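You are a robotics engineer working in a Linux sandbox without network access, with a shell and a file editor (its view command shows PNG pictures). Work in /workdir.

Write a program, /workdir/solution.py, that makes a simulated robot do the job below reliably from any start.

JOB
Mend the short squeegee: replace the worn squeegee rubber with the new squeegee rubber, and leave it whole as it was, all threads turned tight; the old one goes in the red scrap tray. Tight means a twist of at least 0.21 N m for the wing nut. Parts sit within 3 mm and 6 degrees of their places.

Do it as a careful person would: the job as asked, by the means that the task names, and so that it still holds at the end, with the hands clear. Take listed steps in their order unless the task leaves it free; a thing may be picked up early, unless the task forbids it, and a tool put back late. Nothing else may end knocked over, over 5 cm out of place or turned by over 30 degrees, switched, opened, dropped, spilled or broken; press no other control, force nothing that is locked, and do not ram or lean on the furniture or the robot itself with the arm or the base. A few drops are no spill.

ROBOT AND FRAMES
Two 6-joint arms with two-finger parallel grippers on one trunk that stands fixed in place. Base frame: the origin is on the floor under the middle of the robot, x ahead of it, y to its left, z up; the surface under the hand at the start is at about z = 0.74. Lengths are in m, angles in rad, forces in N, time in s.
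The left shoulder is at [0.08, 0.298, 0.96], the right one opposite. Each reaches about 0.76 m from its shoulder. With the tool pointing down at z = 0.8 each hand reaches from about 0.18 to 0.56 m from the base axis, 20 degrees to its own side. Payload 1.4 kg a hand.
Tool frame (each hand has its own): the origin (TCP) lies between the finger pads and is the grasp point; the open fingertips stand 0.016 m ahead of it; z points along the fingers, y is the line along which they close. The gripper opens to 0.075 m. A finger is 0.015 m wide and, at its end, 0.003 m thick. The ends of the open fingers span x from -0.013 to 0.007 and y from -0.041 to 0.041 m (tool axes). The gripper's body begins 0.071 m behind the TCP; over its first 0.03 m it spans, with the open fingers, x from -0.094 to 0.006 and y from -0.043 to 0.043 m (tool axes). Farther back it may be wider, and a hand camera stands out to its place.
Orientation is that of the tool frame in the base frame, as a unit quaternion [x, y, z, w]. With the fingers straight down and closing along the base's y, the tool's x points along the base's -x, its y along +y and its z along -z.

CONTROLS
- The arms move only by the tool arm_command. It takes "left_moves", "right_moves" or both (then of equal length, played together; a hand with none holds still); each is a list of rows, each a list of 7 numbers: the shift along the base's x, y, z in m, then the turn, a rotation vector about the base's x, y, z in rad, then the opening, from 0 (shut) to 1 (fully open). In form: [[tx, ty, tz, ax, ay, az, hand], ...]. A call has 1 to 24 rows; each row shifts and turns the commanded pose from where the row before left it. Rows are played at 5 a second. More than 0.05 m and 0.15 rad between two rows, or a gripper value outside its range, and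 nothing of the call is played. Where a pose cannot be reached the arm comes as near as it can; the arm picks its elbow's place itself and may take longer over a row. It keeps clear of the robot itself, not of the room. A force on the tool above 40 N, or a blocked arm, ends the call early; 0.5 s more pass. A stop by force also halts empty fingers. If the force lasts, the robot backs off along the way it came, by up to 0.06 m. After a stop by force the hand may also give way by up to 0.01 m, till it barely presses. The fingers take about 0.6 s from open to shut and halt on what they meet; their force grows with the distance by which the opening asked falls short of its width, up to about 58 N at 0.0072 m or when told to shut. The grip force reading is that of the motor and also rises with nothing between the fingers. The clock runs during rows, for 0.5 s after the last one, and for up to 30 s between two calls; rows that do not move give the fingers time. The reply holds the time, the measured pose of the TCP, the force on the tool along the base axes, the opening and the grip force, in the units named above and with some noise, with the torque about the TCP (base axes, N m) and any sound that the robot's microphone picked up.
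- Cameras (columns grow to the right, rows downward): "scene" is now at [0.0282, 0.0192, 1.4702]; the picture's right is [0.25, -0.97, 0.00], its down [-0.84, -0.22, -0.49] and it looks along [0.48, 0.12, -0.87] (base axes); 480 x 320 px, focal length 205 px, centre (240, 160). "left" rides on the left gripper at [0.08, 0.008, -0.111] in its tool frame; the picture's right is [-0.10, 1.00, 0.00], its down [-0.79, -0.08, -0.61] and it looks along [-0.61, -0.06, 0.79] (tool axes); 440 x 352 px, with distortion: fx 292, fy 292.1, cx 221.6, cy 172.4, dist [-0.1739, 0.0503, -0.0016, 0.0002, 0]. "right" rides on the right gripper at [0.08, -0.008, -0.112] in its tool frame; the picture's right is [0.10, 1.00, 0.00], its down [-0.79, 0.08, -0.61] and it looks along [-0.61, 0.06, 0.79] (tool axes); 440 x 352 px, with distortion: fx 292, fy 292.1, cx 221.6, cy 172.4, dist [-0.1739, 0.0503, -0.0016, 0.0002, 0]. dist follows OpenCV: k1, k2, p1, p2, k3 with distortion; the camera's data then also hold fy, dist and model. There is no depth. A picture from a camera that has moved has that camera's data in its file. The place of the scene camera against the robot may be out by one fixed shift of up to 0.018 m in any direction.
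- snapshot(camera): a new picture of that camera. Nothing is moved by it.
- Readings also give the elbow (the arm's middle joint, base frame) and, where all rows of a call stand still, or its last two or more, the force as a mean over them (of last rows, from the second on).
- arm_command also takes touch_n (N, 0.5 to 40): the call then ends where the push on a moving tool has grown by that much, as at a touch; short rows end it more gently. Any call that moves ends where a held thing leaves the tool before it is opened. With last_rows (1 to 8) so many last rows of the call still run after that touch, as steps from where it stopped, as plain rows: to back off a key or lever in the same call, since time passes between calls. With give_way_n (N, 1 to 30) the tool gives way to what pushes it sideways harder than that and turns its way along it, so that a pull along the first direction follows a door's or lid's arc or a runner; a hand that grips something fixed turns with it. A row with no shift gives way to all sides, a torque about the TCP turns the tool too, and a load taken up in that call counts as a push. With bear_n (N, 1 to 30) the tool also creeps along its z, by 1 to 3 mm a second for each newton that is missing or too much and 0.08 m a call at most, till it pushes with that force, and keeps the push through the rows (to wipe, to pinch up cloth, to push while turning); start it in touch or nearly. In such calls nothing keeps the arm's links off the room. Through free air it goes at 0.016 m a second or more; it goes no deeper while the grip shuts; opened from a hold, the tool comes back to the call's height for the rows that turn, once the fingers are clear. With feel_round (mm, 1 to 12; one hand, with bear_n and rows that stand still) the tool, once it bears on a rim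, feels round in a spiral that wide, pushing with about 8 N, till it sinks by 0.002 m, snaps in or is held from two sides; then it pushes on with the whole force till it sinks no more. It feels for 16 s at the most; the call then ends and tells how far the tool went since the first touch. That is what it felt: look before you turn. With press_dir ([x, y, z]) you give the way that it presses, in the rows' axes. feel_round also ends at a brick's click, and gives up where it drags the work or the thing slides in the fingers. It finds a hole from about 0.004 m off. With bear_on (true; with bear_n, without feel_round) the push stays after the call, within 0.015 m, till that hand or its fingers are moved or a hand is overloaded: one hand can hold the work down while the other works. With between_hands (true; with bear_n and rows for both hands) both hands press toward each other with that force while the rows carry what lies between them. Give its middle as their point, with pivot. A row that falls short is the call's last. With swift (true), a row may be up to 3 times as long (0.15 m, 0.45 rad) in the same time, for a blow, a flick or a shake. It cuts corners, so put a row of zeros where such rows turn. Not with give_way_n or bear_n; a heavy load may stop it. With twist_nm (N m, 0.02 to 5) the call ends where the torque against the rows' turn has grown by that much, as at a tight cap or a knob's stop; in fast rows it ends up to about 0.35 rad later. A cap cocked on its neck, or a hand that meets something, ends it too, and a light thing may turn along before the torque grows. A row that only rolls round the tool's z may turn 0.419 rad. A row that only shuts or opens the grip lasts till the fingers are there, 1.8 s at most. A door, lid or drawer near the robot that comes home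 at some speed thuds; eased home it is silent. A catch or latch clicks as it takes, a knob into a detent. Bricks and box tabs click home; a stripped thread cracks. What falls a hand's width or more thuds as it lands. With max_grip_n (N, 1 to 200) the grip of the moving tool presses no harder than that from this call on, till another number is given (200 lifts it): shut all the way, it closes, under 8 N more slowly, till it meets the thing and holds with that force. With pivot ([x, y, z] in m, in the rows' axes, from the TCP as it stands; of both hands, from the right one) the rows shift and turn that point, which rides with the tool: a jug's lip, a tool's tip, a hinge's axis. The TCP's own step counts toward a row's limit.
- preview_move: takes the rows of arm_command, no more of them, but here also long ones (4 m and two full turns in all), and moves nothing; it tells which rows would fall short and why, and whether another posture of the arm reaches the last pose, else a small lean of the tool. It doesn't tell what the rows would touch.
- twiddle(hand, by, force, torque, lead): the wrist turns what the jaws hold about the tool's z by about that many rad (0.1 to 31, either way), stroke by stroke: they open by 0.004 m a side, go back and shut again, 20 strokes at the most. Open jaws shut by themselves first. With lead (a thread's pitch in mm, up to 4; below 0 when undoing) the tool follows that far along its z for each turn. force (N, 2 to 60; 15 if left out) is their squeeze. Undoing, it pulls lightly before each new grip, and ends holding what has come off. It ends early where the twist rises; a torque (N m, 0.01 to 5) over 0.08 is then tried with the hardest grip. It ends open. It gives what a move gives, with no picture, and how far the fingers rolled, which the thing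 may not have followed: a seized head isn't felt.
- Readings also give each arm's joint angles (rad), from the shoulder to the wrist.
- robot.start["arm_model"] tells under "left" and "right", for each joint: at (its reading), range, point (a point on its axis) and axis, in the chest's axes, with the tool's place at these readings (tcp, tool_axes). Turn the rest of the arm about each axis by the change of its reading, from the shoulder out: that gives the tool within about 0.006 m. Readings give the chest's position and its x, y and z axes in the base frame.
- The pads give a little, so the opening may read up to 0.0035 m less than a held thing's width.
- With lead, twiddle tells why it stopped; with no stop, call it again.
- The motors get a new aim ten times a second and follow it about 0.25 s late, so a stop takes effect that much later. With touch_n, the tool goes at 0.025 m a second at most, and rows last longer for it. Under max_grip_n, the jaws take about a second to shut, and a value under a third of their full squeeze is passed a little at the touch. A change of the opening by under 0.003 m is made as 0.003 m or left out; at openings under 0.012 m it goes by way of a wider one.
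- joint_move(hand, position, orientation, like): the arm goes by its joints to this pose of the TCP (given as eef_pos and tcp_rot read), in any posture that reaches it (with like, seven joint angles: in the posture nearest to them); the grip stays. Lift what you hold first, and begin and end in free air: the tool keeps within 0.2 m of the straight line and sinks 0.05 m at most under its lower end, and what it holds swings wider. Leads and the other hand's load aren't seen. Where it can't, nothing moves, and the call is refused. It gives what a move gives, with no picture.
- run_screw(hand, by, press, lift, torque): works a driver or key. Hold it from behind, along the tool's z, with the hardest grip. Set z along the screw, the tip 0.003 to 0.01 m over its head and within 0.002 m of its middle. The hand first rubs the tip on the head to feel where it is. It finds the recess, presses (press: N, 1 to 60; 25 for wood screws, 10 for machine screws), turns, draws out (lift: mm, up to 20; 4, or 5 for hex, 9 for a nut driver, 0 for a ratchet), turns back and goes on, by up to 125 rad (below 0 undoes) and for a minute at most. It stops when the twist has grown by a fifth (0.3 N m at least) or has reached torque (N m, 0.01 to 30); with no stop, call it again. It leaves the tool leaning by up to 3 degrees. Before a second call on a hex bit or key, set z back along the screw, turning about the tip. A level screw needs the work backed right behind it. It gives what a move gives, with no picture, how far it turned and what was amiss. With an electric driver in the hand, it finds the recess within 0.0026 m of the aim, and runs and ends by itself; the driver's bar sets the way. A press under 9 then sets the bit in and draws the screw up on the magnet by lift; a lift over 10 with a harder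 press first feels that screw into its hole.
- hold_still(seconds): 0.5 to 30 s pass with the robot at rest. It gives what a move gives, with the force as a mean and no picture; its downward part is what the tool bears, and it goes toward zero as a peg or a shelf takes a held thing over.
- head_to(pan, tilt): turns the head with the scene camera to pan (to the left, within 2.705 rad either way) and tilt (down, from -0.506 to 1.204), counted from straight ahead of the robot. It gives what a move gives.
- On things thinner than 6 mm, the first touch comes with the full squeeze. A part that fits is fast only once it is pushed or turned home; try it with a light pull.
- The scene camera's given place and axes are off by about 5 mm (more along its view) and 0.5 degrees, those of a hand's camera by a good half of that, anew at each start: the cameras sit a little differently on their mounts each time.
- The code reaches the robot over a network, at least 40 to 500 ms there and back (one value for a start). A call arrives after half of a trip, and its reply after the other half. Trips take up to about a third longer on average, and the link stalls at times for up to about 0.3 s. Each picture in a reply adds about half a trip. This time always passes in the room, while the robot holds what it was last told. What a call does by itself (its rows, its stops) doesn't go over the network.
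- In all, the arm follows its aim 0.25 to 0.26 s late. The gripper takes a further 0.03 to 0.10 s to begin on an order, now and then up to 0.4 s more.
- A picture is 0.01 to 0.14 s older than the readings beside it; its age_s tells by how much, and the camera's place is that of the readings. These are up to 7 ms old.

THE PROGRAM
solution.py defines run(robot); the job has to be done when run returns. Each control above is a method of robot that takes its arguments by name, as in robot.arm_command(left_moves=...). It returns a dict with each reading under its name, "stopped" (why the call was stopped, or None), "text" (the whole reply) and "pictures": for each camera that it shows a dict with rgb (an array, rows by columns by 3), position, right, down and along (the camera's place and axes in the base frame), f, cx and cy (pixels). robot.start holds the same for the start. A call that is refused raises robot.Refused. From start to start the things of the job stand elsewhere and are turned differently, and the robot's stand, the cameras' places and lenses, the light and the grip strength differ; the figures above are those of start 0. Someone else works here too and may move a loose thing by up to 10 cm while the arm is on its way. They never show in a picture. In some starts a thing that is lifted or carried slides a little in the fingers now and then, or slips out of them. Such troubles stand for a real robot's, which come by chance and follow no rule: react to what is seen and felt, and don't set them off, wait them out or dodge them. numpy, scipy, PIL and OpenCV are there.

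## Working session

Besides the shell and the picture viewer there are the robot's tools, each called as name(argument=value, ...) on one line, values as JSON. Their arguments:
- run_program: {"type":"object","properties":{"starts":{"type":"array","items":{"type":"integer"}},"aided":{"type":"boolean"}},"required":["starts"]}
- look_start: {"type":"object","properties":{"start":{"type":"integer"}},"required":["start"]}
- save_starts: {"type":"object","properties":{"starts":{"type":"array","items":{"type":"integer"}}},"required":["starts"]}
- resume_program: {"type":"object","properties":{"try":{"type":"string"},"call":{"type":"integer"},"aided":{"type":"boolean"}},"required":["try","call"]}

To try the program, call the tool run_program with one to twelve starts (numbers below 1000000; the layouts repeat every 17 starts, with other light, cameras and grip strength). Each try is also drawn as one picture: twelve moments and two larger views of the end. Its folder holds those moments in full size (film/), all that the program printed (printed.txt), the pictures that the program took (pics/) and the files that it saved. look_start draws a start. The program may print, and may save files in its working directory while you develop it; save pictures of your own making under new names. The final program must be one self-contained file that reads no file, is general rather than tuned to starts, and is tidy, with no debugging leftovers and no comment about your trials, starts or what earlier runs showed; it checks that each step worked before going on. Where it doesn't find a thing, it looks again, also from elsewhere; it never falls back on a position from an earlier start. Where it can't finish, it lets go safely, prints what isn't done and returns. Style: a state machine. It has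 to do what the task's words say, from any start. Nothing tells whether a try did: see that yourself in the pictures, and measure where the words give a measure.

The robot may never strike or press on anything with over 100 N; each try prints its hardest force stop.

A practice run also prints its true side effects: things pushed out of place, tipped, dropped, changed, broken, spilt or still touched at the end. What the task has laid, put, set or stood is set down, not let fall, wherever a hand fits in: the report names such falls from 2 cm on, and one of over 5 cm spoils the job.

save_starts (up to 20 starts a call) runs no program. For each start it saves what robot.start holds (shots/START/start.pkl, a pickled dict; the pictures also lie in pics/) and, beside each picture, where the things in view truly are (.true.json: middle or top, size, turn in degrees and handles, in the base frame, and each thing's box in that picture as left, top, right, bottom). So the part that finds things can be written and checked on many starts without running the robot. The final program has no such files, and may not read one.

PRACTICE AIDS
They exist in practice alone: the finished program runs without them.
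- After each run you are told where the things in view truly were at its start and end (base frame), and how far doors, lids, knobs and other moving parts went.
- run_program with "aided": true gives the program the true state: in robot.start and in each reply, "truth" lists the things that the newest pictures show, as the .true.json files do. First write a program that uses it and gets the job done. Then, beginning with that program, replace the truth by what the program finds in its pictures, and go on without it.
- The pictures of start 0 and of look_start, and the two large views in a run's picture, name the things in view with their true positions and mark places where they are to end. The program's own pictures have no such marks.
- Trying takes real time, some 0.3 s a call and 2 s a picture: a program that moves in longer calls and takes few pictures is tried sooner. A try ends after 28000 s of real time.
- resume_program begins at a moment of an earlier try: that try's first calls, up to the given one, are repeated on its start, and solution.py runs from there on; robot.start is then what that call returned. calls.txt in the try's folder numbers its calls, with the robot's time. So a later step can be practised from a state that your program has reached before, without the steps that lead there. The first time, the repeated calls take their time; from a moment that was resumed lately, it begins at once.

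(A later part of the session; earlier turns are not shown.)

```bash
cd /workdir && for r in 025_start9 034_start16 034_start18 034_start22 036_start32; do grep -B2 -A6 "held thing left" runs/$r/dev.txt | grep "look\|STOP" | sed "s/  */ /g; s/miss.*w /w /; s/the commanded pose.*clock/clock/; s/left_eef.*//" | cut -c1-190; echo; done; grep -h "follow [cnw]" runs/03[46]_*/dev.txt | grep -v "follow nut" | sed 's/\[/ /g; s/\]/ /g' | awk '{m=0; for(i=5;i<=10;i++){v=$i<0?-$i:$i; if(v>m)m=v}; if(m>2.5) print}' | head -20
```

```text
[233] stroke 4 [ 0.7 -0.2 1.5] [0.7 0.2 0.2] 1 trim [ 1.5 -0.1 5.2 -0. -0.6 -0.6] STOP stopped in row 1 (right hand): the held thing left the tool; clock: 369.3 
[243] look r [ 1.92 -46.54 44.67] w 0.0429 [('wing nut', [431, 120, 758], -29, 0), ('wing nut', [506, 16, 783], 116, 0)]
[247] look r [ -1.36 -42.28 46.12] w 0.0429 [('wing nut', [431, 120, 758], -29, 0), ('wing nut', [506, 16, 783], 116, 0)]
[250] look r [ -6.08 -43.82 35.95] w 0.0429 [('wing nut', [431, 120, 758], -29, 0), ('wing nut', [506, 16, 783], 116, 0)]
[570] look l [-129.42 17.14 3.44] w squee', [493, 60, 759], -90, 1), ('clamp bar', [377, 59, 753], -90, 0), ('squeegee ', [529, 60, 767], -90, 0)]
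[572] look l [-129.39 16.95 3.34] w squee', [493, 60, 759], -90, 1), ('clamp bar', [377, 59, 753], -90, 0), ('squeegee ', [529, 60, 767], -90, 0)]
[580] STOP stopped in row 7 (left hand): the held thing left the tool; clock: 829.7 
[587] look l [ 3.16 -5.98 68.89] w squee', [493, 60, 759], -90, 3), ('clamp bar', [459, 71, 753], -90, 0), ('squeegee ', [529, 60, 767], -90, 0)]
[589] look l [ 8.13 -4.17 70.27] w squee', [493, 60, 759], -90, 3), ('clamp bar', [459, 71, 753], -90, 0), ('squeegee ', [529, 60, 767], -90, 0)]
[591] look l [-36.79 -1.98 93.44] w squee', [493, 60, 759], -90, 3), ('clamp bar', [459, 71, 753], -90, 0), ('squeegee ', [529, 60, 767], -90, 0)]

[333] look r [ 0.48 -17.33 16.72] w 0.0377 [('clamp bar', [455, -40, 768], -90, 0), ('squeegee ', [479, -40, 767], -90, 0)]
[335] look r [ -0.68 -17.27 16.83] w 0.0212 [('clamp bar', [454, -40, 769], -90, 0), ('squeegee ', [479, -40, 767], -90, 0)]
[337] STOP stopped in row 4 (right hand): the held thing left the tool; clock: 675.2 
[345] look r [ -2.6 -0.65 101.82] w 0.0751 [('clamp bar', [454, -41, 768], -90, 0), ('squeegee ', [479, -40, 767], -90, 0)]
[348] look r [ -1.54 -19.37 46.03] w 0.038 [('clamp bar', [454, -41, 768], -90, 0), ('squeegee ', [479, -40, 767], -90, 0)]
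[350] look r [ -1.36 -20.19 27.2 ] w 0.038 [('clamp bar', [454, -41, 768], -90, 0), ('squeegee ', [479, -40, 767], -90, 0)]
[352] look r [ -0.7 -21.3 17.58] w 0.038 [('clamp bar', [454, -41, 768], -90, 0), ('squeegee ', [479, -40, 767], -90, 0)]

[398] look l [ 15.3 254.45 10.59] w squee', [370, 295, 761], -90, 0), ('squeegee ', [379, 60, 767], -90, 0)]
[400] look l [ 14.94 254.4 10.45] w squee', [370, 295, 762], -90, 0), ('squeegee ', [379, 60, 767], -90, 0)]
[403] STOP stopped in row 4 (left hand): the held thing left the tool; clock: 648.2 
[411] look l [-0.41 -2.05 70.2 ] w squee', [371, 296, 761], -90, 0), ('squeegee ', [379, 60, 767], -90, 0)]
[413] look l [ 3.01 1.35 70.16] w squee', [371, 296, 761], -90, 0), ('squeegee ', [379, 60, 767], -90, 0)]
[415] look l [ 27.34 235.25 99.67] w squee', [371, 296, 761], -90, 0), ('squeegee ', [379, 60, 767], -90, 0)]

[358] look r [-12.55 -19.04 8.28] w 0.061 [('worn sque', [443, -90, 759], -90, 3), ('squeegee ', [479, -90, 767], -90, 0), ('red scrap', [475, -330, 761], -90, 0)]
[360] look r [-11.94 -18.71 8. ] w 0.0443 [('worn sque', [443, -90, 760], -90, 3), ('squeegee ', [479, -90, 767], -90, 0), ('red scrap', [475, -330, 761], -90, 0)]
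[363] STOP stopped in row 4 (right hand): the held thing left the tool; clock: 603.3 
[371] look r [ 1.42 1.46 99.78] w 0.0751 [('worn sque', [443, -91, 759], -90, 7), ('squeegee ', [479, -90, 767], -90, 0), ('red scrap', [475, -330, 761], -90, 0)]
[374] look r [-12.4 -20.34 38.75] w 0.061 [('worn sque', [443, -91, 759], -90, 7), ('squeegee ', [479, -90, 767], -90, 0), ('red scrap', [475, -330, 761], -90, 0)]
[376] look r [-11.85 -19.46 21.41] w 0.061 [('worn sque', [443, -91, 759], -90, 7), ('squeegee ', [479, -90, 767], -90, 0), ('red scrap', [475, -330, 761], -90, 0)]
[378] look r [-12.41 -19.12 8.87] w 0.061 [('worn sque', [443, -91, 759], -90, 7), ('squeegee ', [479, -90, 767], -90, 0), ('red scrap', [475, -330, 761], -90, 0)]

[326] look r [ -1.69 -18.02 17.94] w 0.0378 [('clamp bar', [455, -90, 768], -90, 0), ('squeegee ', [479, -90, 767], -90, 0)]
[328] look r [ -0.48 -17.33 17.94] w 0.0211 [('clamp bar', [455, -90, 768], -90, 0), ('squeegee ', [479, -90, 767], -90, 0)]
[334] STOP stopped in row 8 (right hand): the held thing left the tool; clock: 588.4 
[341] look r [-115.88 -1.44 96.66] w 0.0751 [('clamp bar', [346, -101, 757], -87, 23), ('squeegee ', [479, -90, 767], -90, 0)]
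[344] look r [-109.12 -32.65 35.57] w 0.0381 [('clamp bar', [346, -101, 757], -87, 23), ('squeegee ', [479, -90, 767], -90, 0)]
[346] look r [-109.31 -29.73 17.8 ] w 0.0381 [('clamp bar', [346, -101, 757], -87, 23), ('squeegee ', [479, -90, 767], -90, 0)]
[348] look r [-108.43 -28.75 7.02] w 0.0381 [('clamp bar', [346, -101, 757], -87, 23), ('squeegee ', [479, -90, 767], -90, 0)]
[411] look l [ 14.39 265.91 11.5 ] w squee', [470, 145, 761], -90, 0), ('squeegee ', [479, -90, 767], -90, 0)]
[413] look l [ 14.35 265.92 11.3 ] w squee', [469, 145, 762], -90, 0), ('squeegee ', [479, -90, 767], -90, 0)]
[416] STOP stopped in row 4 (left hand): the held thing left the tool; clock: 692.2 
[424] look l [-35.75 23.92 72.32] w squee', [470, 147, 761], -90, 0), ('squeegee ', [479, -90, 767], -90, 0)]
[426] look l [-32.63 32.66 64.82] w squee', [470, 147, 761], -90, 0), ('squeegee ', [479, -90, 767], -90, 0)]
[428] look l [ 26.28 235.48 100.73] w squee', [470, 147, 761], -90, 0), ('squeegee ', [479, -90, 767], -90, 0)]

 362  follow clamp bar  -0.   3.9 -0.5  0.3  0.  -0.   0.49 0.66
 368  follow clamp bar  -0.1 -4.2 -0.8  0.7 -0.   0.1  0.46 0.68
 483  follow clamp bar   0.   0.3 -2.4  3.1 -0.1  0.   0.58 0.61
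 358  follow worn rubber   0.  -3.  -0.3 -2.1 -0.  -0.1  0.61 0.70
 361  follow clamp bar  -0.  -3.7  1.2  1.3 -0.  -0.   0.51 0.66
 385  follow worn rubber   0.2 -0.4 -1.8 -3.8  0.  -0.4  0.70 0.70
 355  follow worn rubber  -0.1 -3.5  1.   0.7  0.   0.1  0.58 0.71
```

```bash
cd /workdir && ls && wc -l src/* && cat build.sh && cat solution.py && cat devlib.py | head -120
```

```text
__pycache__
build.sh
core.py
dev.py
devlib.py
e1.py
e2.py
e3.py
e4.py
e5.py
ed.py
kin.py
lg.sh
mont.py
my
pics
runs
shots
solution.py
src
start0
t_ba.py
t_bar.py
t_cal.py
t_col.py
t_fing.py
t_fing2.py
t_kin.py
t_map.py
t_nf.py
t_nf2.py
t_nut.py
t_off.py
t_post.py
t_reach.py
t_reach2.py
t_reach3.py
t_reg.py
t_sl.py
t_slab.py
t_st.py
t_st2.py
t_stud.py
t_tip.py
t_tray.py
t_wide.py
t_z.py
vis.py
zoom.py
  135 src/a_base.py
  319 src/b_view.py
  173 src/c_board.py
  244 src/d_arm.py
  197 src/e_cell.py
  270 src/f_parts.py
  566 src/g_job.py
 1904 total
#!/bin/bash
cd /workdir; cat src/[a-y]_*.py > core.py
import sys; sys.path.insert(0,'/workdir')
from devlib import *
def run(robot): drive(robot)
import sys, pickle, time, traceback, builtins, os, glob
sys.path.insert(0,'/workdir')
import numpy as np
np.set_printoptions(suppress=True,linewidth=170,precision=2)
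import core
from core import *
_f=open('dev.txt','w')
SPY=[None]
def log(*a,end='\n'):
    _f.write((f'[{SPY[0].n}] ' if SPY[0] and log.fresh else '')+' '.join(str(x) for x in a)+end); _f.flush(); log.fresh=end=='\n'
log.fresh=True
core.print=log
class Spy:
    def __init__(s,robot): s._r=robot; s.start=robot.start; s.Refused=robot.Refused; s.n=0; s.truth=None; s.clock=0; SPY[0]=s; s.pics=0
    def __getattr__(s,name):
        f=getattr(s._r,name)
        def g(**kw):
            r=f(**kw); s.n+=1
            if r.get('truth'): s.truth=r['truth']
            if r.get('pictures'): s.pics+=1
            s.clock=r.get('clock',s.clock)
            if r.get('stopped'): log('STOP',r['stopped'],r['text'][:200].replace('\n',' '))
            for k in r:
                if 'sound' in k or 'heard' in k: log('SOUND',r[k])
            return r
        return g
U=np.repeat([1e3,1/DEG],3)
def PP(T): return np.r_[T[:3,3]*1e3,turn_of(T[:3,:3])/DEG]
def things(robot,*names):
    return [(t['name'][:9],[round(x*1000) for x in t['centre']],round(t['yaw']),t['tilt']) for t in (robot.truth or []) if 'centre' in t and any(n in t['name'] for n in names)]
def attach(job,robot):
    job.robot=robot
    for h in job.hands: h.robot=robot
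def slim(v):
    import copy
    v=copy.copy(v); v.log=v.warmth=v.greenness=v.lightness=v.tensor=None; return v
def fat(v):
    v.log = np.log(v.rgb.astype(np.float32) + 8); soft = cv2.GaussianBlur(v.log, (0, 0), 0.8)
    v.warmth = soft[..., 0] - soft[..., 2]; v.greenness = soft[..., 1] - (soft[..., 0] + soft[..., 2]) / 2; v.lightness = soft.mean(2); return v
def save(job,name):
    r=job.robot; job.calls=r.n; attach(job,None)
    views=job.board.views; sights=[h.sights for h in job.hands]
    if len(glob.glob('s_*.pkl')): 
        job.board.views=[]
        for h in job.hands: h.sights=[]
    pickle.dump(job,open(name,'wb')); attach(job,r); job.board.views=views
    for h,s in zip(job.hands,sights): h.sights=s
def load(path,robot):
    job=pickle.load(open(path,'rb')); attach(job,robot); robot.n=job.calls; return job
VIEWS=[]
_look=Cell.look
def look(self,hand):
    v=_look(self,hand); VIEWS.append((self.robot.n,getattr(self,'state',''),hand.side,slim(v)))
    log('   look',hand.side[0],'' if v.sure else 'UNSURE',v.tool[:3,3]*1e3,'miss',hand.miss()*U,'F',hand.force,'w',hand.width,things(self.robot,*WATCH.get(self.state,('nut',))) if self.robot.truth else '')
    return v
WATCH={'remove_bar':('bar','holder'),'scrap_old':('worn','holder','tray'),'fit_new':('new','holder'),'fit_bar':('bar','new','holder')}
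Cell.look=look
_swing=Handling.swing
SPYSWING=[False]
def swing(self,hand,nut,angle,**o):
    why=_swing(self,hand,nut,angle,**o)
    if SPYSWING[0] and abs(angle)>1:
        self.robot.snapshot(camera=hand.side); log(things(self.robot,'holder'),end=' ')
    return why
Handling.swing=swing
def drive(robot,path=None,until=None,patch=None):
    robot=Spy(robot); t=time.time()
    try:
        job=load(path,robot) if path else Job(robot)
        if patch: patch(job)
        while job.state in job.STEPS and job.state!=until:
            log('=== STATE',job.state,job.nut.end,'clock',robot.clock,'pics',robot.pics,'real %.0f'%(time.time()-t))
            job.step()
            save(job,f's_{robot.n}.pkl')
        if job.state!=until: job.finish()
        log('=== END',job.state,'clock',robot.clock,'pics',robot.pics,'real %.0f'%(time.time()-t),job.failures)
        print(job.state,job.failures)
    except Exception: log(traceback.format_exc()); print('EXC')
    pickle.dump(VIEWS,open('views.pkl','wb'))
```

```bash
cd /workdir && sed -n 1,330p src/g_job.py
```

```text
# ---------------------------------------------------------------- handling

class Handling(Cell):
    """Finding, taking, carrying and setting down parts, and turning nuts."""
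    FEELERS = np.array([(0, 0), (0, 0), (0, 0), (0, 1), (0, -1), (1, 0), (-1, 0), (0, 2), (0, -2)]) * 0.001

    def __init__(self, robot):
        super().__init__(robot)
        self.holder = Holder()
        self.bar = Slab("clamp bar", "dark", BAR_HALF, 0.0, RUBBER_TOP)
        self.old = Slab("worn rubber", "orange", RUBBER_HALF, RUBBER_HOLE_X, PLATE_TOP)
        self.new = Slab("new rubber", "green", RUBBER_HALF, RUBBER_HOLE_X)
        self.tray = Tray()
        self.nuts = [Nut(1), Nut(-1)]
        self.nuts[0].twin, self.nuts[1].twin = self.nuts[::-1]

    # -- finding

    def find(self, part, holding=None):
        """Looks for a part from more and more places round where it was last seen."""
        grid = [np.array([x, y]) for x in (-0.17, -0.08, 0.02) for y in np.arange(-0.3, 0.31, 0.1)]
        for place in [part.T[:2, 3]] + sorted(grid, key=lambda p: np.linalg.norm(p - part.T[:2, 3]))[:12]:
            if holding:
                hand, pose = holding, np.r_[place, holding.pose[2:]]
            else:
                hand = min(self.hands, key=lambda h: np.linalg.norm(place - h.shoulder()[:2]) + 0.04 * h.parked)
                pose = np.r_[min(place[0], 0.05), place[1], 0.1, hand.bearing(place), LEAN]
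            self.travel(hand, self.within_reach(hand, pose), None if holding else FULL_OPEN)
            if part.spot([self.look_past_load(hand)], 0.14 + np.linalg.norm(place - part.T[:2, 3])):
                return
        raise Trouble(f"the {part.name} was not found")

    def look_past_load(self, hand):
        view = self.look(hand)
        if hand.load:
            hand.load.follow(view)
            view.hidden = view.hidden | hand.load.cover(view)
        return view

    def room(self, part, T, share=1.0):
        """The gap between the nearest other thing and the open fingers round the part at T, over that share of its length."""
        def spine(thing, F, span=1.0):
            if isinstance(thing, Nut):
                return F[None, :2, 3]
            return apply(F @ thing.middle, np.outer(np.linspace(-span, span, 17), thing.half * (0, 1, 0)))[:, :2]

        others = [(spine(p, p.T), p.opening / 2) for p in (self.bar, self.old, self.new, self.tray, *self.nuts) if p is not part]
        others += [(spine(self.bar, frame((x, 0, 0))), 0.025) for x in (-RUBBER_HOLE_X, HANDLE_X)]
        return min(np.linalg.norm(spine(part, T, share)[:, None] - points, axis=-1).min() - half for points, half in others) - part.opening / 2

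    def free_places(self, part):
        """Frames on the bare board before the squeegee, clear of the other parts, the handiest first."""
        if isinstance(part, Nut):
            wish, places = (-0.075, 0.06 * part.end), [frame((x, y, 0)) for x in (-0.075, -0.125) for y in np.arange(-0.18, 0.19, 0.03)]
        else:
            wish, places = (-0.13, 0.0), [frame((x - part.middle[0, 3], y, 0)) for x in (-0.13, -0.08) for y in np.arange(-0.24, 0.25, 0.04)]
        return sorted((T for T in places if self.room(part, T) > 0.008), key=lambda T: np.linalg.norm(T[:2, 3] - wish))

    # -- taking

    def holding(self, part):
        return next((hand for hand in self.hands if hand.load is part), None)

    def goal_for(self, grip, part, goal):
        """A nut may face any way at its goal: it is turned to suit the wrist."""
        if isinstance(part, Nut):
            return flat_frame(*goal[:3, 3], grip.hand.bearing(goal[:3, 3]) - grip.angle)
        return goal

    def plan(self, part, T, goal):
        """The best grip for bringing the part from T to goal, or None."""
        def ease(grip):
            ends = (T, self.goal_for(grip, part, goal))
            poses = [grip.pose(F, up) for F in ends for up in (0, max(0.0, CARRY_HEIGHT - F[2, 3]))]
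            return min(0.14, *(grip.hand.margin(p) for p in poses))

        grips = [(grip, ease(grip)) for hand in self.hands for grip in part.grips(hand)]
        grips = [(grip, spare - grip.cost - 0.015 * grip.hand.parked) for grip, spare in grips if spare > 0.0]
        return max(grips, key=lambda g: g[1], default=(None,))[0]

    def close_in(self, grip, part):
        """Brings the open fingers round the part, looking on the way. Tells whether the part stayed where it was."""
        hand, tolerance = grip.hand, np.array([0.002, 0.002, 0.0014])
        self.travel(hand, grip.pose(part.T, part.height + 0.018), part.opening)
        earlier = []
        for k, above in enumerate([part.height + 0.003] + [0] * 9):
            before, view = part.T, self.look(hand)
            if not part.spot(earlier + [view]):
                self.find(part)
                return False
            if k < 2 and isinstance(part, Nut):
                earlier = [view]
            pose = grip.pose(part.T, above)
            off = gap(hand.frame_of(pose), view.tool)
            if apart(part.T, before) > 0.008:
                print(f"the {part.name} is {apart(part.T, before) * 1000:.0f} mm from where it was")
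                return False
            if k > 1 and (abs(off[:3]) < tolerance * (1 + (k - 2) / 8)).all():
                return True
            if k > 1 and hand.force[2] > HARD_PUSH and off[2] < -0.002:
                self.keep_place(hand)
                self.draw_clear(part)
                return False
            self.check(hand, hand.correct(pose, np.array([0.7, 0.7, 0.8]) / max(1, k / 4)))
        raise Trouble(f"the fingers did not get round the {part.name}")

    def draw_clear(self, part):
        """Makes room for the fingers: they hook behind one end of a slab and draw it past what it lies against."""
        def merit(option):
            hook, T = option
            sound = (T @ part.middle)[0, 3] > BOARD_FRONT + 0.03 and min(hook.hand.margin(hook.pose(F)) for F in (part.T, T)) > 0
            return min(self.room(part, T, 0.5), 0.004) - 0.02 * apart(T, part.T) if sound else -1.0

        if isinstance(part, Nut) or part.T[2, 3] > 0.004:
            raise Trouble(f"something bars the fingers' way to the {part.name}")
        options = [(part.hook(hand, side), part.T @ frame((0, side * far, 0)))
                   for hand in self.hands for side in (-1, 1) for far in np.arange(0.04, 0.15, 0.02)]
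        hook, T = max(options, key=merit)
        if merit((hook, T)) == -1.0:
            raise Trouble(f"the {part.name} cannot be drawn clear")
        hand = hook.hand
        print("draw clear", hand.side, hook.pose(part.T), hook.pose(T), merit((hook, T)))
        self.travel(hand, hook.pose(part.T, 0.025), 0.008)
        self.look(hand)
        if self.lower(hand, hook.pose(part.T)) < 0.003:
            self.check(hand, hand.move(hook.pose(T), pace=0.005, rest=1))
            self.check(hand, hand.move(hook.pose(T) + 0.008 * np.r_[unit(part.T[:3, 3] - T[:3, 3]), 0, 0], rest=1))
            part.T = T
        self.find(part)

    def pick(self, part, goal):
        """Takes the part with a hand that can bring it to goal, and lifts it. Returns that hand."""
        if self.holding(part):
            return self.holding(part)
        for _ in range(6):
            if part.lost:
                self.find(part)
            grip = self.plan(part, part.T, goal)
            if grip is None:
                self.hand_over(part, goal)
            elif self.close_in(grip, part):
                break
        else:
            raise Trouble(f"the {part.name} could not be taken")
        hand = grip.hand
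        self.check(hand, hand.jaws(0, max_grip_n=FULL_GRIP))
        if not hand.spans(part):
            raise Trouble(f"the grip missed the {part.name}")
        part.take(self.look(hand))
        hand.load = part
        self.keep_place(hand)
        self.rise(hand, CARRY_HEIGHT + GRIP_HEIGHT)
        return hand

    def keep_place(self, hand):
        """Makes the place where the tool has come to rest its commanded one, with no push to either side."""
        hand.pose = np.r_[hand.where()[:3, 3], hand.pose[3:]]
        hand.trim = np.r_[-hand.unread[:3], hand.trim[3:]]

    def hand_over(self, part, goal):
        """Brings a part to a place from which the other hand can take it on to goal."""
        for place in self.free_places(part):
            if self.plan(part, part.T, place) and self.plan(part, place, goal):
                return self.set_down(self.pick(part, place), place)
        raise Trouble(f"the {part.name} is out of reach")

    # -- placing

    def pose_for(self, hand, goal, z=None):
        """The hand's pose that puts its load at goal, or over it at the height z."""
        part = hand.load
        goal = flat_frame(*goal[:2, 3], goal[2, 3] if z is None else z, yaw_of(goal))
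        if isinstance(part, Nut):
            goal = flat_frame(*goal[:3, 3], hand.bearing(goal[:3, 3]) - yaw_of(inv(part.held)))
        return pose_of(goal @ inv(part.held), hand.bearing(goal[:3, 3]))

    def let_go(self, hand):
        part, hand.load = hand.load, None
        part.T = level(hand.where() @ part.held)
        self.keep_place(hand)
        self.check(hand, hand.jaws(hand.width + 0.011))
        self.check(hand, hand.move(hand.shifted(z=0.012), pace=0.003, rest=1))
        return part

    def set_down(self, hand, goal):
        """Carries the load to goal, lowers it until it rests, and lets go."""
        part = hand.load
        self.travel(hand, self.pose_for(hand, goal, goal[2, 3] + 0.025))
        known = part.follow(self.look(hand)) and hand.spans(part)
        self.check(hand, hand.correct(self.pose_for(hand, goal, goal[2, 3] + 0.012)))
        self.check(hand, hand.correct(self.pose_for(hand, goal, goal[2, 3] + (0.005 if known else 0.011))))
        self.lower(hand, self.pose_for(hand, goal, goal[2, 3] - 0.0015))
        self.let_go(hand)
        part.T = flat_frame(*part.T[:2, 3], goal[2, 3], yaw_of(part.T))
        if not part.spot([self.look(hand)]):
            part.lost = True

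    def set_aside(self, part):
        hand = self.holding(part)
        for place in self.free_places(part):
            if hand.margin(self.pose_for(hand, place)) > 0.02 if hand else part.lost or self.plan(part, part.T, place):
                return self.set_down(self.pick(part, place), place)
        raise Trouble(f"there is no free place for the {part.name}")

    def measure_studs(self, hand, end, foot):
        """Finds the stud at that end, or both for 0, from across and from along the squeegee."""
        for height in (0.07, 0.085):
            views = []
            for yaw in (0, -hand.sign * np.pi / 2):
                self.travel(hand, self.within_reach(hand, (0, end * STUD_Y, height, yaw, LEAN)), FULL_OPEN)
                views.append(self.look(hand))
            if all(view.sure for view in views) and self.holder.spot(views, (end,) if end else (-1, 1), foot):
                return
        raise Trouble("the studs were not made out")

    def enter_studs(self, hand, end):
        """Brings the holes of the load onto the tops of the studs; where it lands on them, it tries again a little aside."""
        part = hand.load
        for feeler in self.FEELERS:
            goal = self.holder.stud(end) @ frame((*feeler, 0))
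            self.rise(hand, CARRY_HEIGHT + GRIP_HEIGHT)
            self.check(hand, hand.move(self.pose_for(hand, goal, STUD_TOP + 0.016), pace=0.004))
            self.check(hand, hand.move(self.pose_for(hand, goal, STUD_TOP + 0.011), pace=0.004, rest=2))
            for z in (0.008, 0.0045, 0.0015, -0.003):
                if not part.follow(self.look(hand)) and z > 0.004 or not hand.spans(part):
                    return False
                if hand.force[2] > HARD_PUSH:
                    break
                print("over studs", (gap(part.T, goal) * np.repeat([1000, 1 / DEG], 3)).round(2), hand.force)
                self.check(hand, hand.correct(self.pose_for(hand, goal, STUD_TOP + z), (0.8, 0.8, 0.8)))
            if self.lower(hand, self.pose_for(hand, goal, STUD_TOP - 0.005)) < 0.003:
                hand.pose[:2] -= feeler
                return True
        return False

    def slide_home(self, hand, end, seat):
        """Lowers the load down the studs; while it catches on their collars, it is eased up and lowered a little aside.

        Returns how far above its seat it stays."""
        part = hand.load
        for k in range(24):
            radius = 0.0005 * np.sqrt(k % 8)
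            goal = self.holder.stud(end) @ flat_frame(radius * np.cos(2.4 * k), radius * np.sin(2.4 * k), 0, 0.5 * DEG * np.sin(k))
            pose = self.pose_for(hand, goal, seat - 0.0015)
            if k:
                self.keep_place(hand)
                self.check(hand, hand.move(hand.shifted(z=0.005), rest=1))
                self.check(hand, hand.correct(np.r_[pose[:2], hand.pose[2], pose[3:]], (0.8, 0.8, 0)))
            felt = self.lower(hand, pose)
            part.follow(self.look(hand))
            short = apply(part.T, part.holes)[:, 2].max() - seat
            print("short of seat %.1f felt %.1f" % (short * 1000, felt * 1000), hand.force)
            if short < 0.004:
                break
        return short

    def put_on_studs(self, part, end, seat):
        """Lowers a part over the stud at that end, or over both for 0, until it rests at the height seat."""
        if not self.holding(part):
            grip = self.plan(part, part.T, self.holder.stud(end, seat))
            self.measure_studs(grip.hand if grip else min(self.hands, key=lambda h: h.parked), end, min(seat, BAR_TOP))
        hand = self.pick(part, self.holder.stud(end, seat))
        if not end:
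            self.travel(hand, self.pose_for(hand, self.holder.stud(0) @ frame((-0.04, 0, 0)), CARRY_HEIGHT))
            part.follow(self.look(hand))
        self.travel(hand, self.pose_for(hand, self.holder.stud(end), CARRY_HEIGHT))
        if not self.enter_studs(hand, end):
            self.set_aside(part)
            raise Trouble(f"the {part.name} did not go onto the studs and was set down")
        if self.slide_home(hand, end, seat) > 0.012:
            raise Trouble(f"the {part.name} sticks on the studs")
        self.let_go(hand)
        part.T = flat_frame(*self.holder.stud(end)[:2, 3], seat, yaw_of(part.T))
        return hand

    # -- turning nuts

    def turning_hand(self, nut):
        def ease(hand):
            p = self.holder.stud(nut.end, THREAD_START)[:3, 3]
            return min(0.14, *(hand.margin(np.r_[p, hand.bearing(p) + a, LEAN]) for a in (-np.pi / 2, 0, np.pi / 2))) - 0.015 * hand.parked

        return max(self.hands, key=ease)

    def nut_pose(self, hand, nut, angle, above=0.0):
        """The hand's pose at the nut on its stud, turned by angle from the middle of the wrist's range."""
        x, y, z = nut.T[:3, 3]
        return np.array([x, y, max(z + 0.004, BAR_TOP + 0.0055) + above, hand.bearing(nut.T[:3, 3]) + angle, LEAN])

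    def gauge(self, hand, nut):
        """Measures how high a nut sits on its stud and how its wings stand, from two sides.

        Returns the wrist's own friction in turning clockwise from the one to the other."""
        self.travel_short(hand, self.nut_pose(hand, nut, np.pi / 3, 0.018))
        views, drag = [self.look(hand)], []
        for angle in (0, -np.pi / 6, -np.pi / 3):
            self.check(hand, hand.move(self.nut_pose(hand, nut, angle, 0.018), rest=2))
            drag.append(hand.twisting())
        views.append(self.look(hand))
        T = flat_frame(*self.holder.stud(nut.end)[:2, 3], (BAR_TOP + THREAD_START) / 2, yaw_of(nut.T))
        T, fit = nut.match(views, T, 0.003, np.pi / 2, 0.004)
        print(f"nut {nut.end}: {(T[:3, 3] * 1000).round(2)} {yaw_of(T) / DEG:.0f} fit {fit:.2f} drag {np.round(drag, 2)}")
        if fit < 0.22:
            raise Trouble("the wing nut was not seen on its stud")
        nut.T = T
        nut.wound = T[2, 3] if T[2, 3] < THREAD_START - 0.0007 else max(nut.wound, min(T[2, 3], THREAD_START))
        return np.mean(drag)

    def travel_short(self, hand, pose):
        """Goes to a pose above a nut, directly where the hand is at that nut already."""
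        if hand.parked or np.linalg.norm(hand.pose[:2] - pose[:2]) > 0.012:
            return self.travel(hand, pose, SWING_OPEN)
        self.ease_open(hand, SWING_OPEN)
        self.check(hand, hand.move(np.r_[pose[:3], hand.pose[3:]], pace=0.006))
        self.check(hand, hand.move(pose, spin=0.3, rest=1))

    def ease_open(self, hand, opening):
        """Takes the push off whatever the fingers grip, and opens them."""
        self.keep_place(hand)
        self.check(hand, hand.move(hand.shifted(z=-0.001)))
        self.check(hand, hand.jaws(opening, max_grip_n=FULL_GRIP))

    def strokes(self, hand, nut, sense, count):
        """Grips a nut by its hub count times over, and yields each time the angle by which the wrist can turn it.

        The sense is 1 for undoing and -1 for doing up. The hand bears down, and grips hard only where the nut may be
        tight, so that the squeegee stays flat in its cleats."""
        begin = np.clip(wrap(sense * (yaw_of(nut.T) - hand.bearing(nut.T[:3, 3])) + 0.2, np.pi) - 0.2, -np.pi / 2, np.pi / 2)
        self.check(hand, hand.move(self.nut_pose(hand, nut, sense * begin, 0.018), spin=0.3))
        self.check(hand, hand.move(self.nut_pose(hand, nut, sense * begin, 0.008), pace=0.004, rest=1))
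```

```bash
cd /workdir && sed -n 330,566p src/g_job.py
```

```text
        self.check(hand, hand.move(self.nut_pose(hand, nut, sense * begin, 0.008), pace=0.004, rest=1))
        self.look(hand)
        self.check(hand, hand.correct(self.nut_pose(hand, nut, sense * begin)))
        trim = hand.trim
        for k in range(count):
            pose = self.nut_pose(hand, nut, sense * begin)
            if k:
                self.ease_open(hand, SWING_OPEN)
                above = self.nut_pose(hand, nut, sense * begin, 0.005 - trim[2])
                self.check(hand, hand.move(np.r_[above[:3], hand.pose[3:]], above, pose, trim=trim, pace=0.004, spin=0.35, rest=2))
            first = hand.miss()[:3]
            n = self.settle(hand, pose)
            trim = hand.trim
            print("stroke", k, (first * 1000).round(1), (hand.miss()[:3] * 1000).round(1), n, "trim", (hand.trim * np.repeat([1000, 1 / DEG], 3)).round(1), end=" ")
            self.check(hand, hand.jaws(0, max_grip_n=FULL_GRIP if nut.T[2, 3] < BAR_TOP + PITCH else LIGHT_GRIP))
            if not hand.spans(nut):
                raise Trouble(f"the grip missed the hub of the wing nut {hand.width}")
            self.keep_place(hand)
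            self.check(hand, hand.move(hand.shifted(z=-BEAR_DOWN)))
            print("F", hand.force[2], end=" ")
            yield np.pi / 2 - begin
            print("w", hand.width, "F", hand.force, "tw %.2f" % hand.twisting(), "z %.1f" % (1000 * (hand.where()[2, 3] - nut.T[2, 3])))
            begin = -np.pi / 2

    def settle(self, hand, pose):
        """Corrects the hand's place until it is close enough to pose for a grip."""
        for k in range(9):
            off = abs(hand.miss()[:3]) / (0.0018, 0.0018, 0.0013)
            if off.max() < 1 + k / 10:
                return k
            if off.max() > 7:
                break
            self.check(hand, hand.correct(pose, np.array([0.7, 0.7, 0.8]) / (1 + k / 6)))
        raise Trouble("the hand did not come to rest at the wing nut")

    def swing(self, hand, nut, angle, **options):
        """Turns the gripped nut about its stud, and follows its thread. Returns why it ended early, or None."""
        arm, climb, start = hand.where()[:3, 3] - nut.T[:3, 3], angle * PITCH / (2 * np.pi), hand.pose
        poses = [start + np.r_[(turn((0, 0, s * angle)) - np.eye(3)) @ arm + (0, 0, s * climb), s * angle, 0]
                 for s in np.linspace(0, 1, int(abs(angle) / 0.7) + 2)[1:]]
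        why = hand.move(*poses, **options)
        nut.wound = (nut.wound if angle > 0 else nut.T[2, 3]) + (hand.pose[3] - start[3]) * PITCH / (2 * np.pi)
        nut.T = flat_frame(*nut.T[:2, 3], np.clip(nut.wound, BAR_TOP, THREAD_START), hand.pose[3])
        return why

    def undo(self, hand, nut, height):
        """Undoes a nut by half turns until it is wound up to that height."""
        for angle in self.strokes(hand, nut, 1, 20):
            self.check(hand, self.swing(hand, nut, angle, spin=0.33, rest=1))
            if nut.wound > height:
                break

    def run_down(self, hand, nut, count):
        """Does a nut up briskly by half turns. Tells whether it ran freely."""
        return not any(self.swing(hand, nut, -angle, spin=0.3, rest=1, twist_nm=TIGHT * 0.8) for angle in self.strokes(hand, nut, -1, count))

    def tighten(self, hand, nut, drag):
        """Does a nut up in steps that grow shorter as the twist rises. Tells whether it became tight."""
        spare = TIGHT / 4
        for left in self.strokes(hand, nut, -1, 5):
            while left > 1e-6:
                step = min(left, np.clip(0.9 * spare / NUT_STIFFNESS + 2 * DEG, 4 * DEG, 35 * DEG))
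                self.check(hand, self.swing(hand, nut, -step, rest=2))
                left, spare = left - step, min(TIGHT + drag - hand.twisting(), spare + 0.12)
                print("%.0f:%.2f" % (step / DEG, hand.twisting() - drag), end=" ")
                if spare < 0:
                    print("tight")
                    return True
        return False


# ---------------------------------------------------------------- the job

class Job(Handling):
    """The state machine. Each state does one step, checks it, and names the next state."""
    STEPS = {"survey_bench": "find the squeegee and the parts", "unscrew_nut": "unscrew the wing nuts",
             "remove_nut": "take the wing nuts off", "remove_bar": "take the clamp bar off",
             "scrap_old": "put the worn rubber in the scrap tray", "fit_new": "fit the new rubber",
             "fit_bar": "put the clamp bar back", "fit_nut": "put the wing nuts back",
             "tighten_nut": "tighten the wing nuts", "inspect": "check the mended squeegee"}
    TRIES = 8

    def __init__(self, robot):
        super().__init__(robot)
        self.state, self.nut = "survey_bench", self.nuts[0]
        self.mended = False
        self.failures = {}

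    def run(self):
        while self.state in self.STEPS:
            self.step()
        self.finish()

    def step(self):
        try:
            self.state = getattr(self, self.state)()
        except (Trouble, self.robot.Refused) as trouble:
            print(f"{self.STEPS[self.state]}: {trouble}")
            key = self.state, self.nut.end
            self.failures[key] = self.failures.get(key, 0) + 1
            self.recover()
            if self.failures[key] >= self.TRIES:
                names = list(self.STEPS)
                print("not done: " + "; ".join(self.STEPS[name] for name in names[names.index(self.state):]))
                self.state = "given_up"

    def recover(self):
        """Frees a hand that has no load from whatever it grips, and takes it up."""
        for hand in self.hands:
            try:
                if not hand.load and hand.opening < 0.01:
                    self.ease_open(hand, min(FULL_OPEN, max(hand.width + 0.012, 0.03)))
                self.rise(hand, CARRY_HEIGHT + GRIP_HEIGHT)
            except (Trouble, self.robot.Refused) as trouble:
                print(f"raising the {hand.side} hand: {trouble}")

    def finish(self):
        for hand in self.hands:
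            try:
                if hand.load:
                    self.set_aside(hand.load)
                if not hand.parked:
                    self.park(hand)
            except (Trouble, self.robot.Refused) as trouble:
                print(f"clearing the {hand.side} hand: {trouble}")
        if self.state == "done":
            print("done: the new rubber is clamped, both wing nuts are tight, and the worn rubber is in the scrap tray")

    def survey_bench(self):
        self.board = Board()
        for hand in self.hands:
            hand.forget()
        self.find_squeegee_from_afar()
        self.survey()
        for part in (self.new, self.tray):
            part.lost = True
            if not part.spot(self.board.views, 0.36):
                self.find(part)
            print(part.name, (part.T[:3, 3] * 1000).round(1), yaw_of(part.T) / DEG)
        return "unscrew_nut"

    def unscrew_nut(self):
        nut = self.nut
        hand = self.turning_hand(nut)
        for _ in range(5):
            self.gauge(hand, nut)
            if nut.wound > THREAD_CLEARED:
                return "remove_nut"
            self.undo(hand, nut, THREAD_CLEARED)
        raise Trouble("the wing nut does not come free")

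    def remove_nut(self):
        self.set_aside(self.nut)
        if self.nut is self.nuts[0]:
            self.nut = self.nuts[1]
            return "unscrew_nut"
        return "remove_bar"

    def remove_bar(self):
        self.set_aside(self.bar)
        return "scrap_old"

    def place_in_tray(self):
        T = self.tray.T @ frame((-self.old.middle[0, 3], 0, TRAY_FLOOR))
        return min((T, self.old.turned(T)), key=lambda F: abs(wrap(yaw_of(F) - yaw_of(self.old.T))))

    def scrap_old(self):
        hand = self.pick(self.old, self.place_in_tray())
        for _ in range(4):
            before, views = self.tray.T, []
            for shift in ((-0.07, 0.04, 0), (0, 0, 0)):
                self.travel(hand, self.within_reach(hand, self.pose_for(hand, frame(shift) @ self.place_in_tray(), CARRY_HEIGHT)))
                views.append(self.look_past_load(hand))
            if not self.tray.spot(views):
                self.find(self.tray, hand)
            elif apart(self.tray.T, before) < 0.01:
                break
        else:
            raise Trouble("the scrap tray was not made out")
        print("tray", (self.tray.T[:3, 3] * 1000).round(1), yaw_of(self.tray.T) / DEG)
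        if hand.margin(self.pose_for(hand, self.place_in_tray())) < 0:
            self.set_aside(self.old)
            raise Trouble("the scrap tray is out of reach with this grip")
        self.set_down(hand, self.place_in_tray())
        print("old", self.old.lost, (gap(self.old.T, self.place_in_tray()) * np.repeat([1000, 1 / DEG], 3)).round(2))
        if not self.tray.holds(self.old):
            raise Trouble("the worn rubber does not lie in the scrap tray")
        return "inspect" if self.mended else "fit_new"

    def fit_slab(self, part, seat):
        hand = self.put_on_studs(part, 0, seat)
        seen = part.spot([self.look(hand)], 0.03)
        print(part.name, seen, (gap(part.T, self.holder.stud(0, seat)) * np.repeat([1000, 1 / DEG], 3)).round(2))
        if not seen or (abs(gap(part.T, self.holder.stud(0, seat))[:4]) > (0.003, 0.005, 0.004, 3 * DEG)).any():
            raise Trouble(f"the {part.name} does not lie on its seat")

    def fit_new(self):
        self.fit_slab(self.new, PLATE_TOP)
        return "fit_bar"

    def fit_bar(self):
        self.fit_slab(self.bar, RUBBER_TOP)
        self.nut = self.nuts[1]
        return "fit_nut"

    def fit_nut(self):
        self.put_on_studs(self.nut, self.nut.end, THREAD_START)
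        return "tighten_nut"

    def tighten_nut(self):
        nut = self.nut
        hand = self.turning_hand(nut)
        drag = self.gauge(hand, nut)
        for _ in range(6):
            free = int((nut.T[2, 3] - BAR_TOP - 0.0007) / PITCH * 2)
            stiff = not self.run_down(hand, nut, free) if free > 1 else self.tighten(hand, nut, drag)
            drag = self.gauge(hand, nut)
            if stiff and nut.T[2, 3] > BAR_TOP + 0.0012:
                self.undo(hand, nut, nut.wound + 2 * PITCH)
                raise Trouble("the wing nut binds before it is down")
            if stiff and free <= 1:
                self.nut = self.nuts[0]
                return "fit_nut" if nut is self.nuts[1] else "inspect"
        raise Trouble("the wing nut does not become tight")

    def inspect(self):
        self.mended = True
        for part in (self.bar, self.tray, self.old):
            self.find(part)
        print("inspect", (gap(self.bar.T, self.holder.stud(0, RUBBER_TOP)) * np.repeat([1000, 1 / DEG], 3)).round(2))
        if apart(self.bar.T, self.holder.stud(0, RUBBER_TOP)) > 0.008:
            raise Trouble("the squeegee is not where it was")
        return "done" if self.tray.holds(self.old) else "scrap_old"


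def run(robot):
    Job(robot).run()
```

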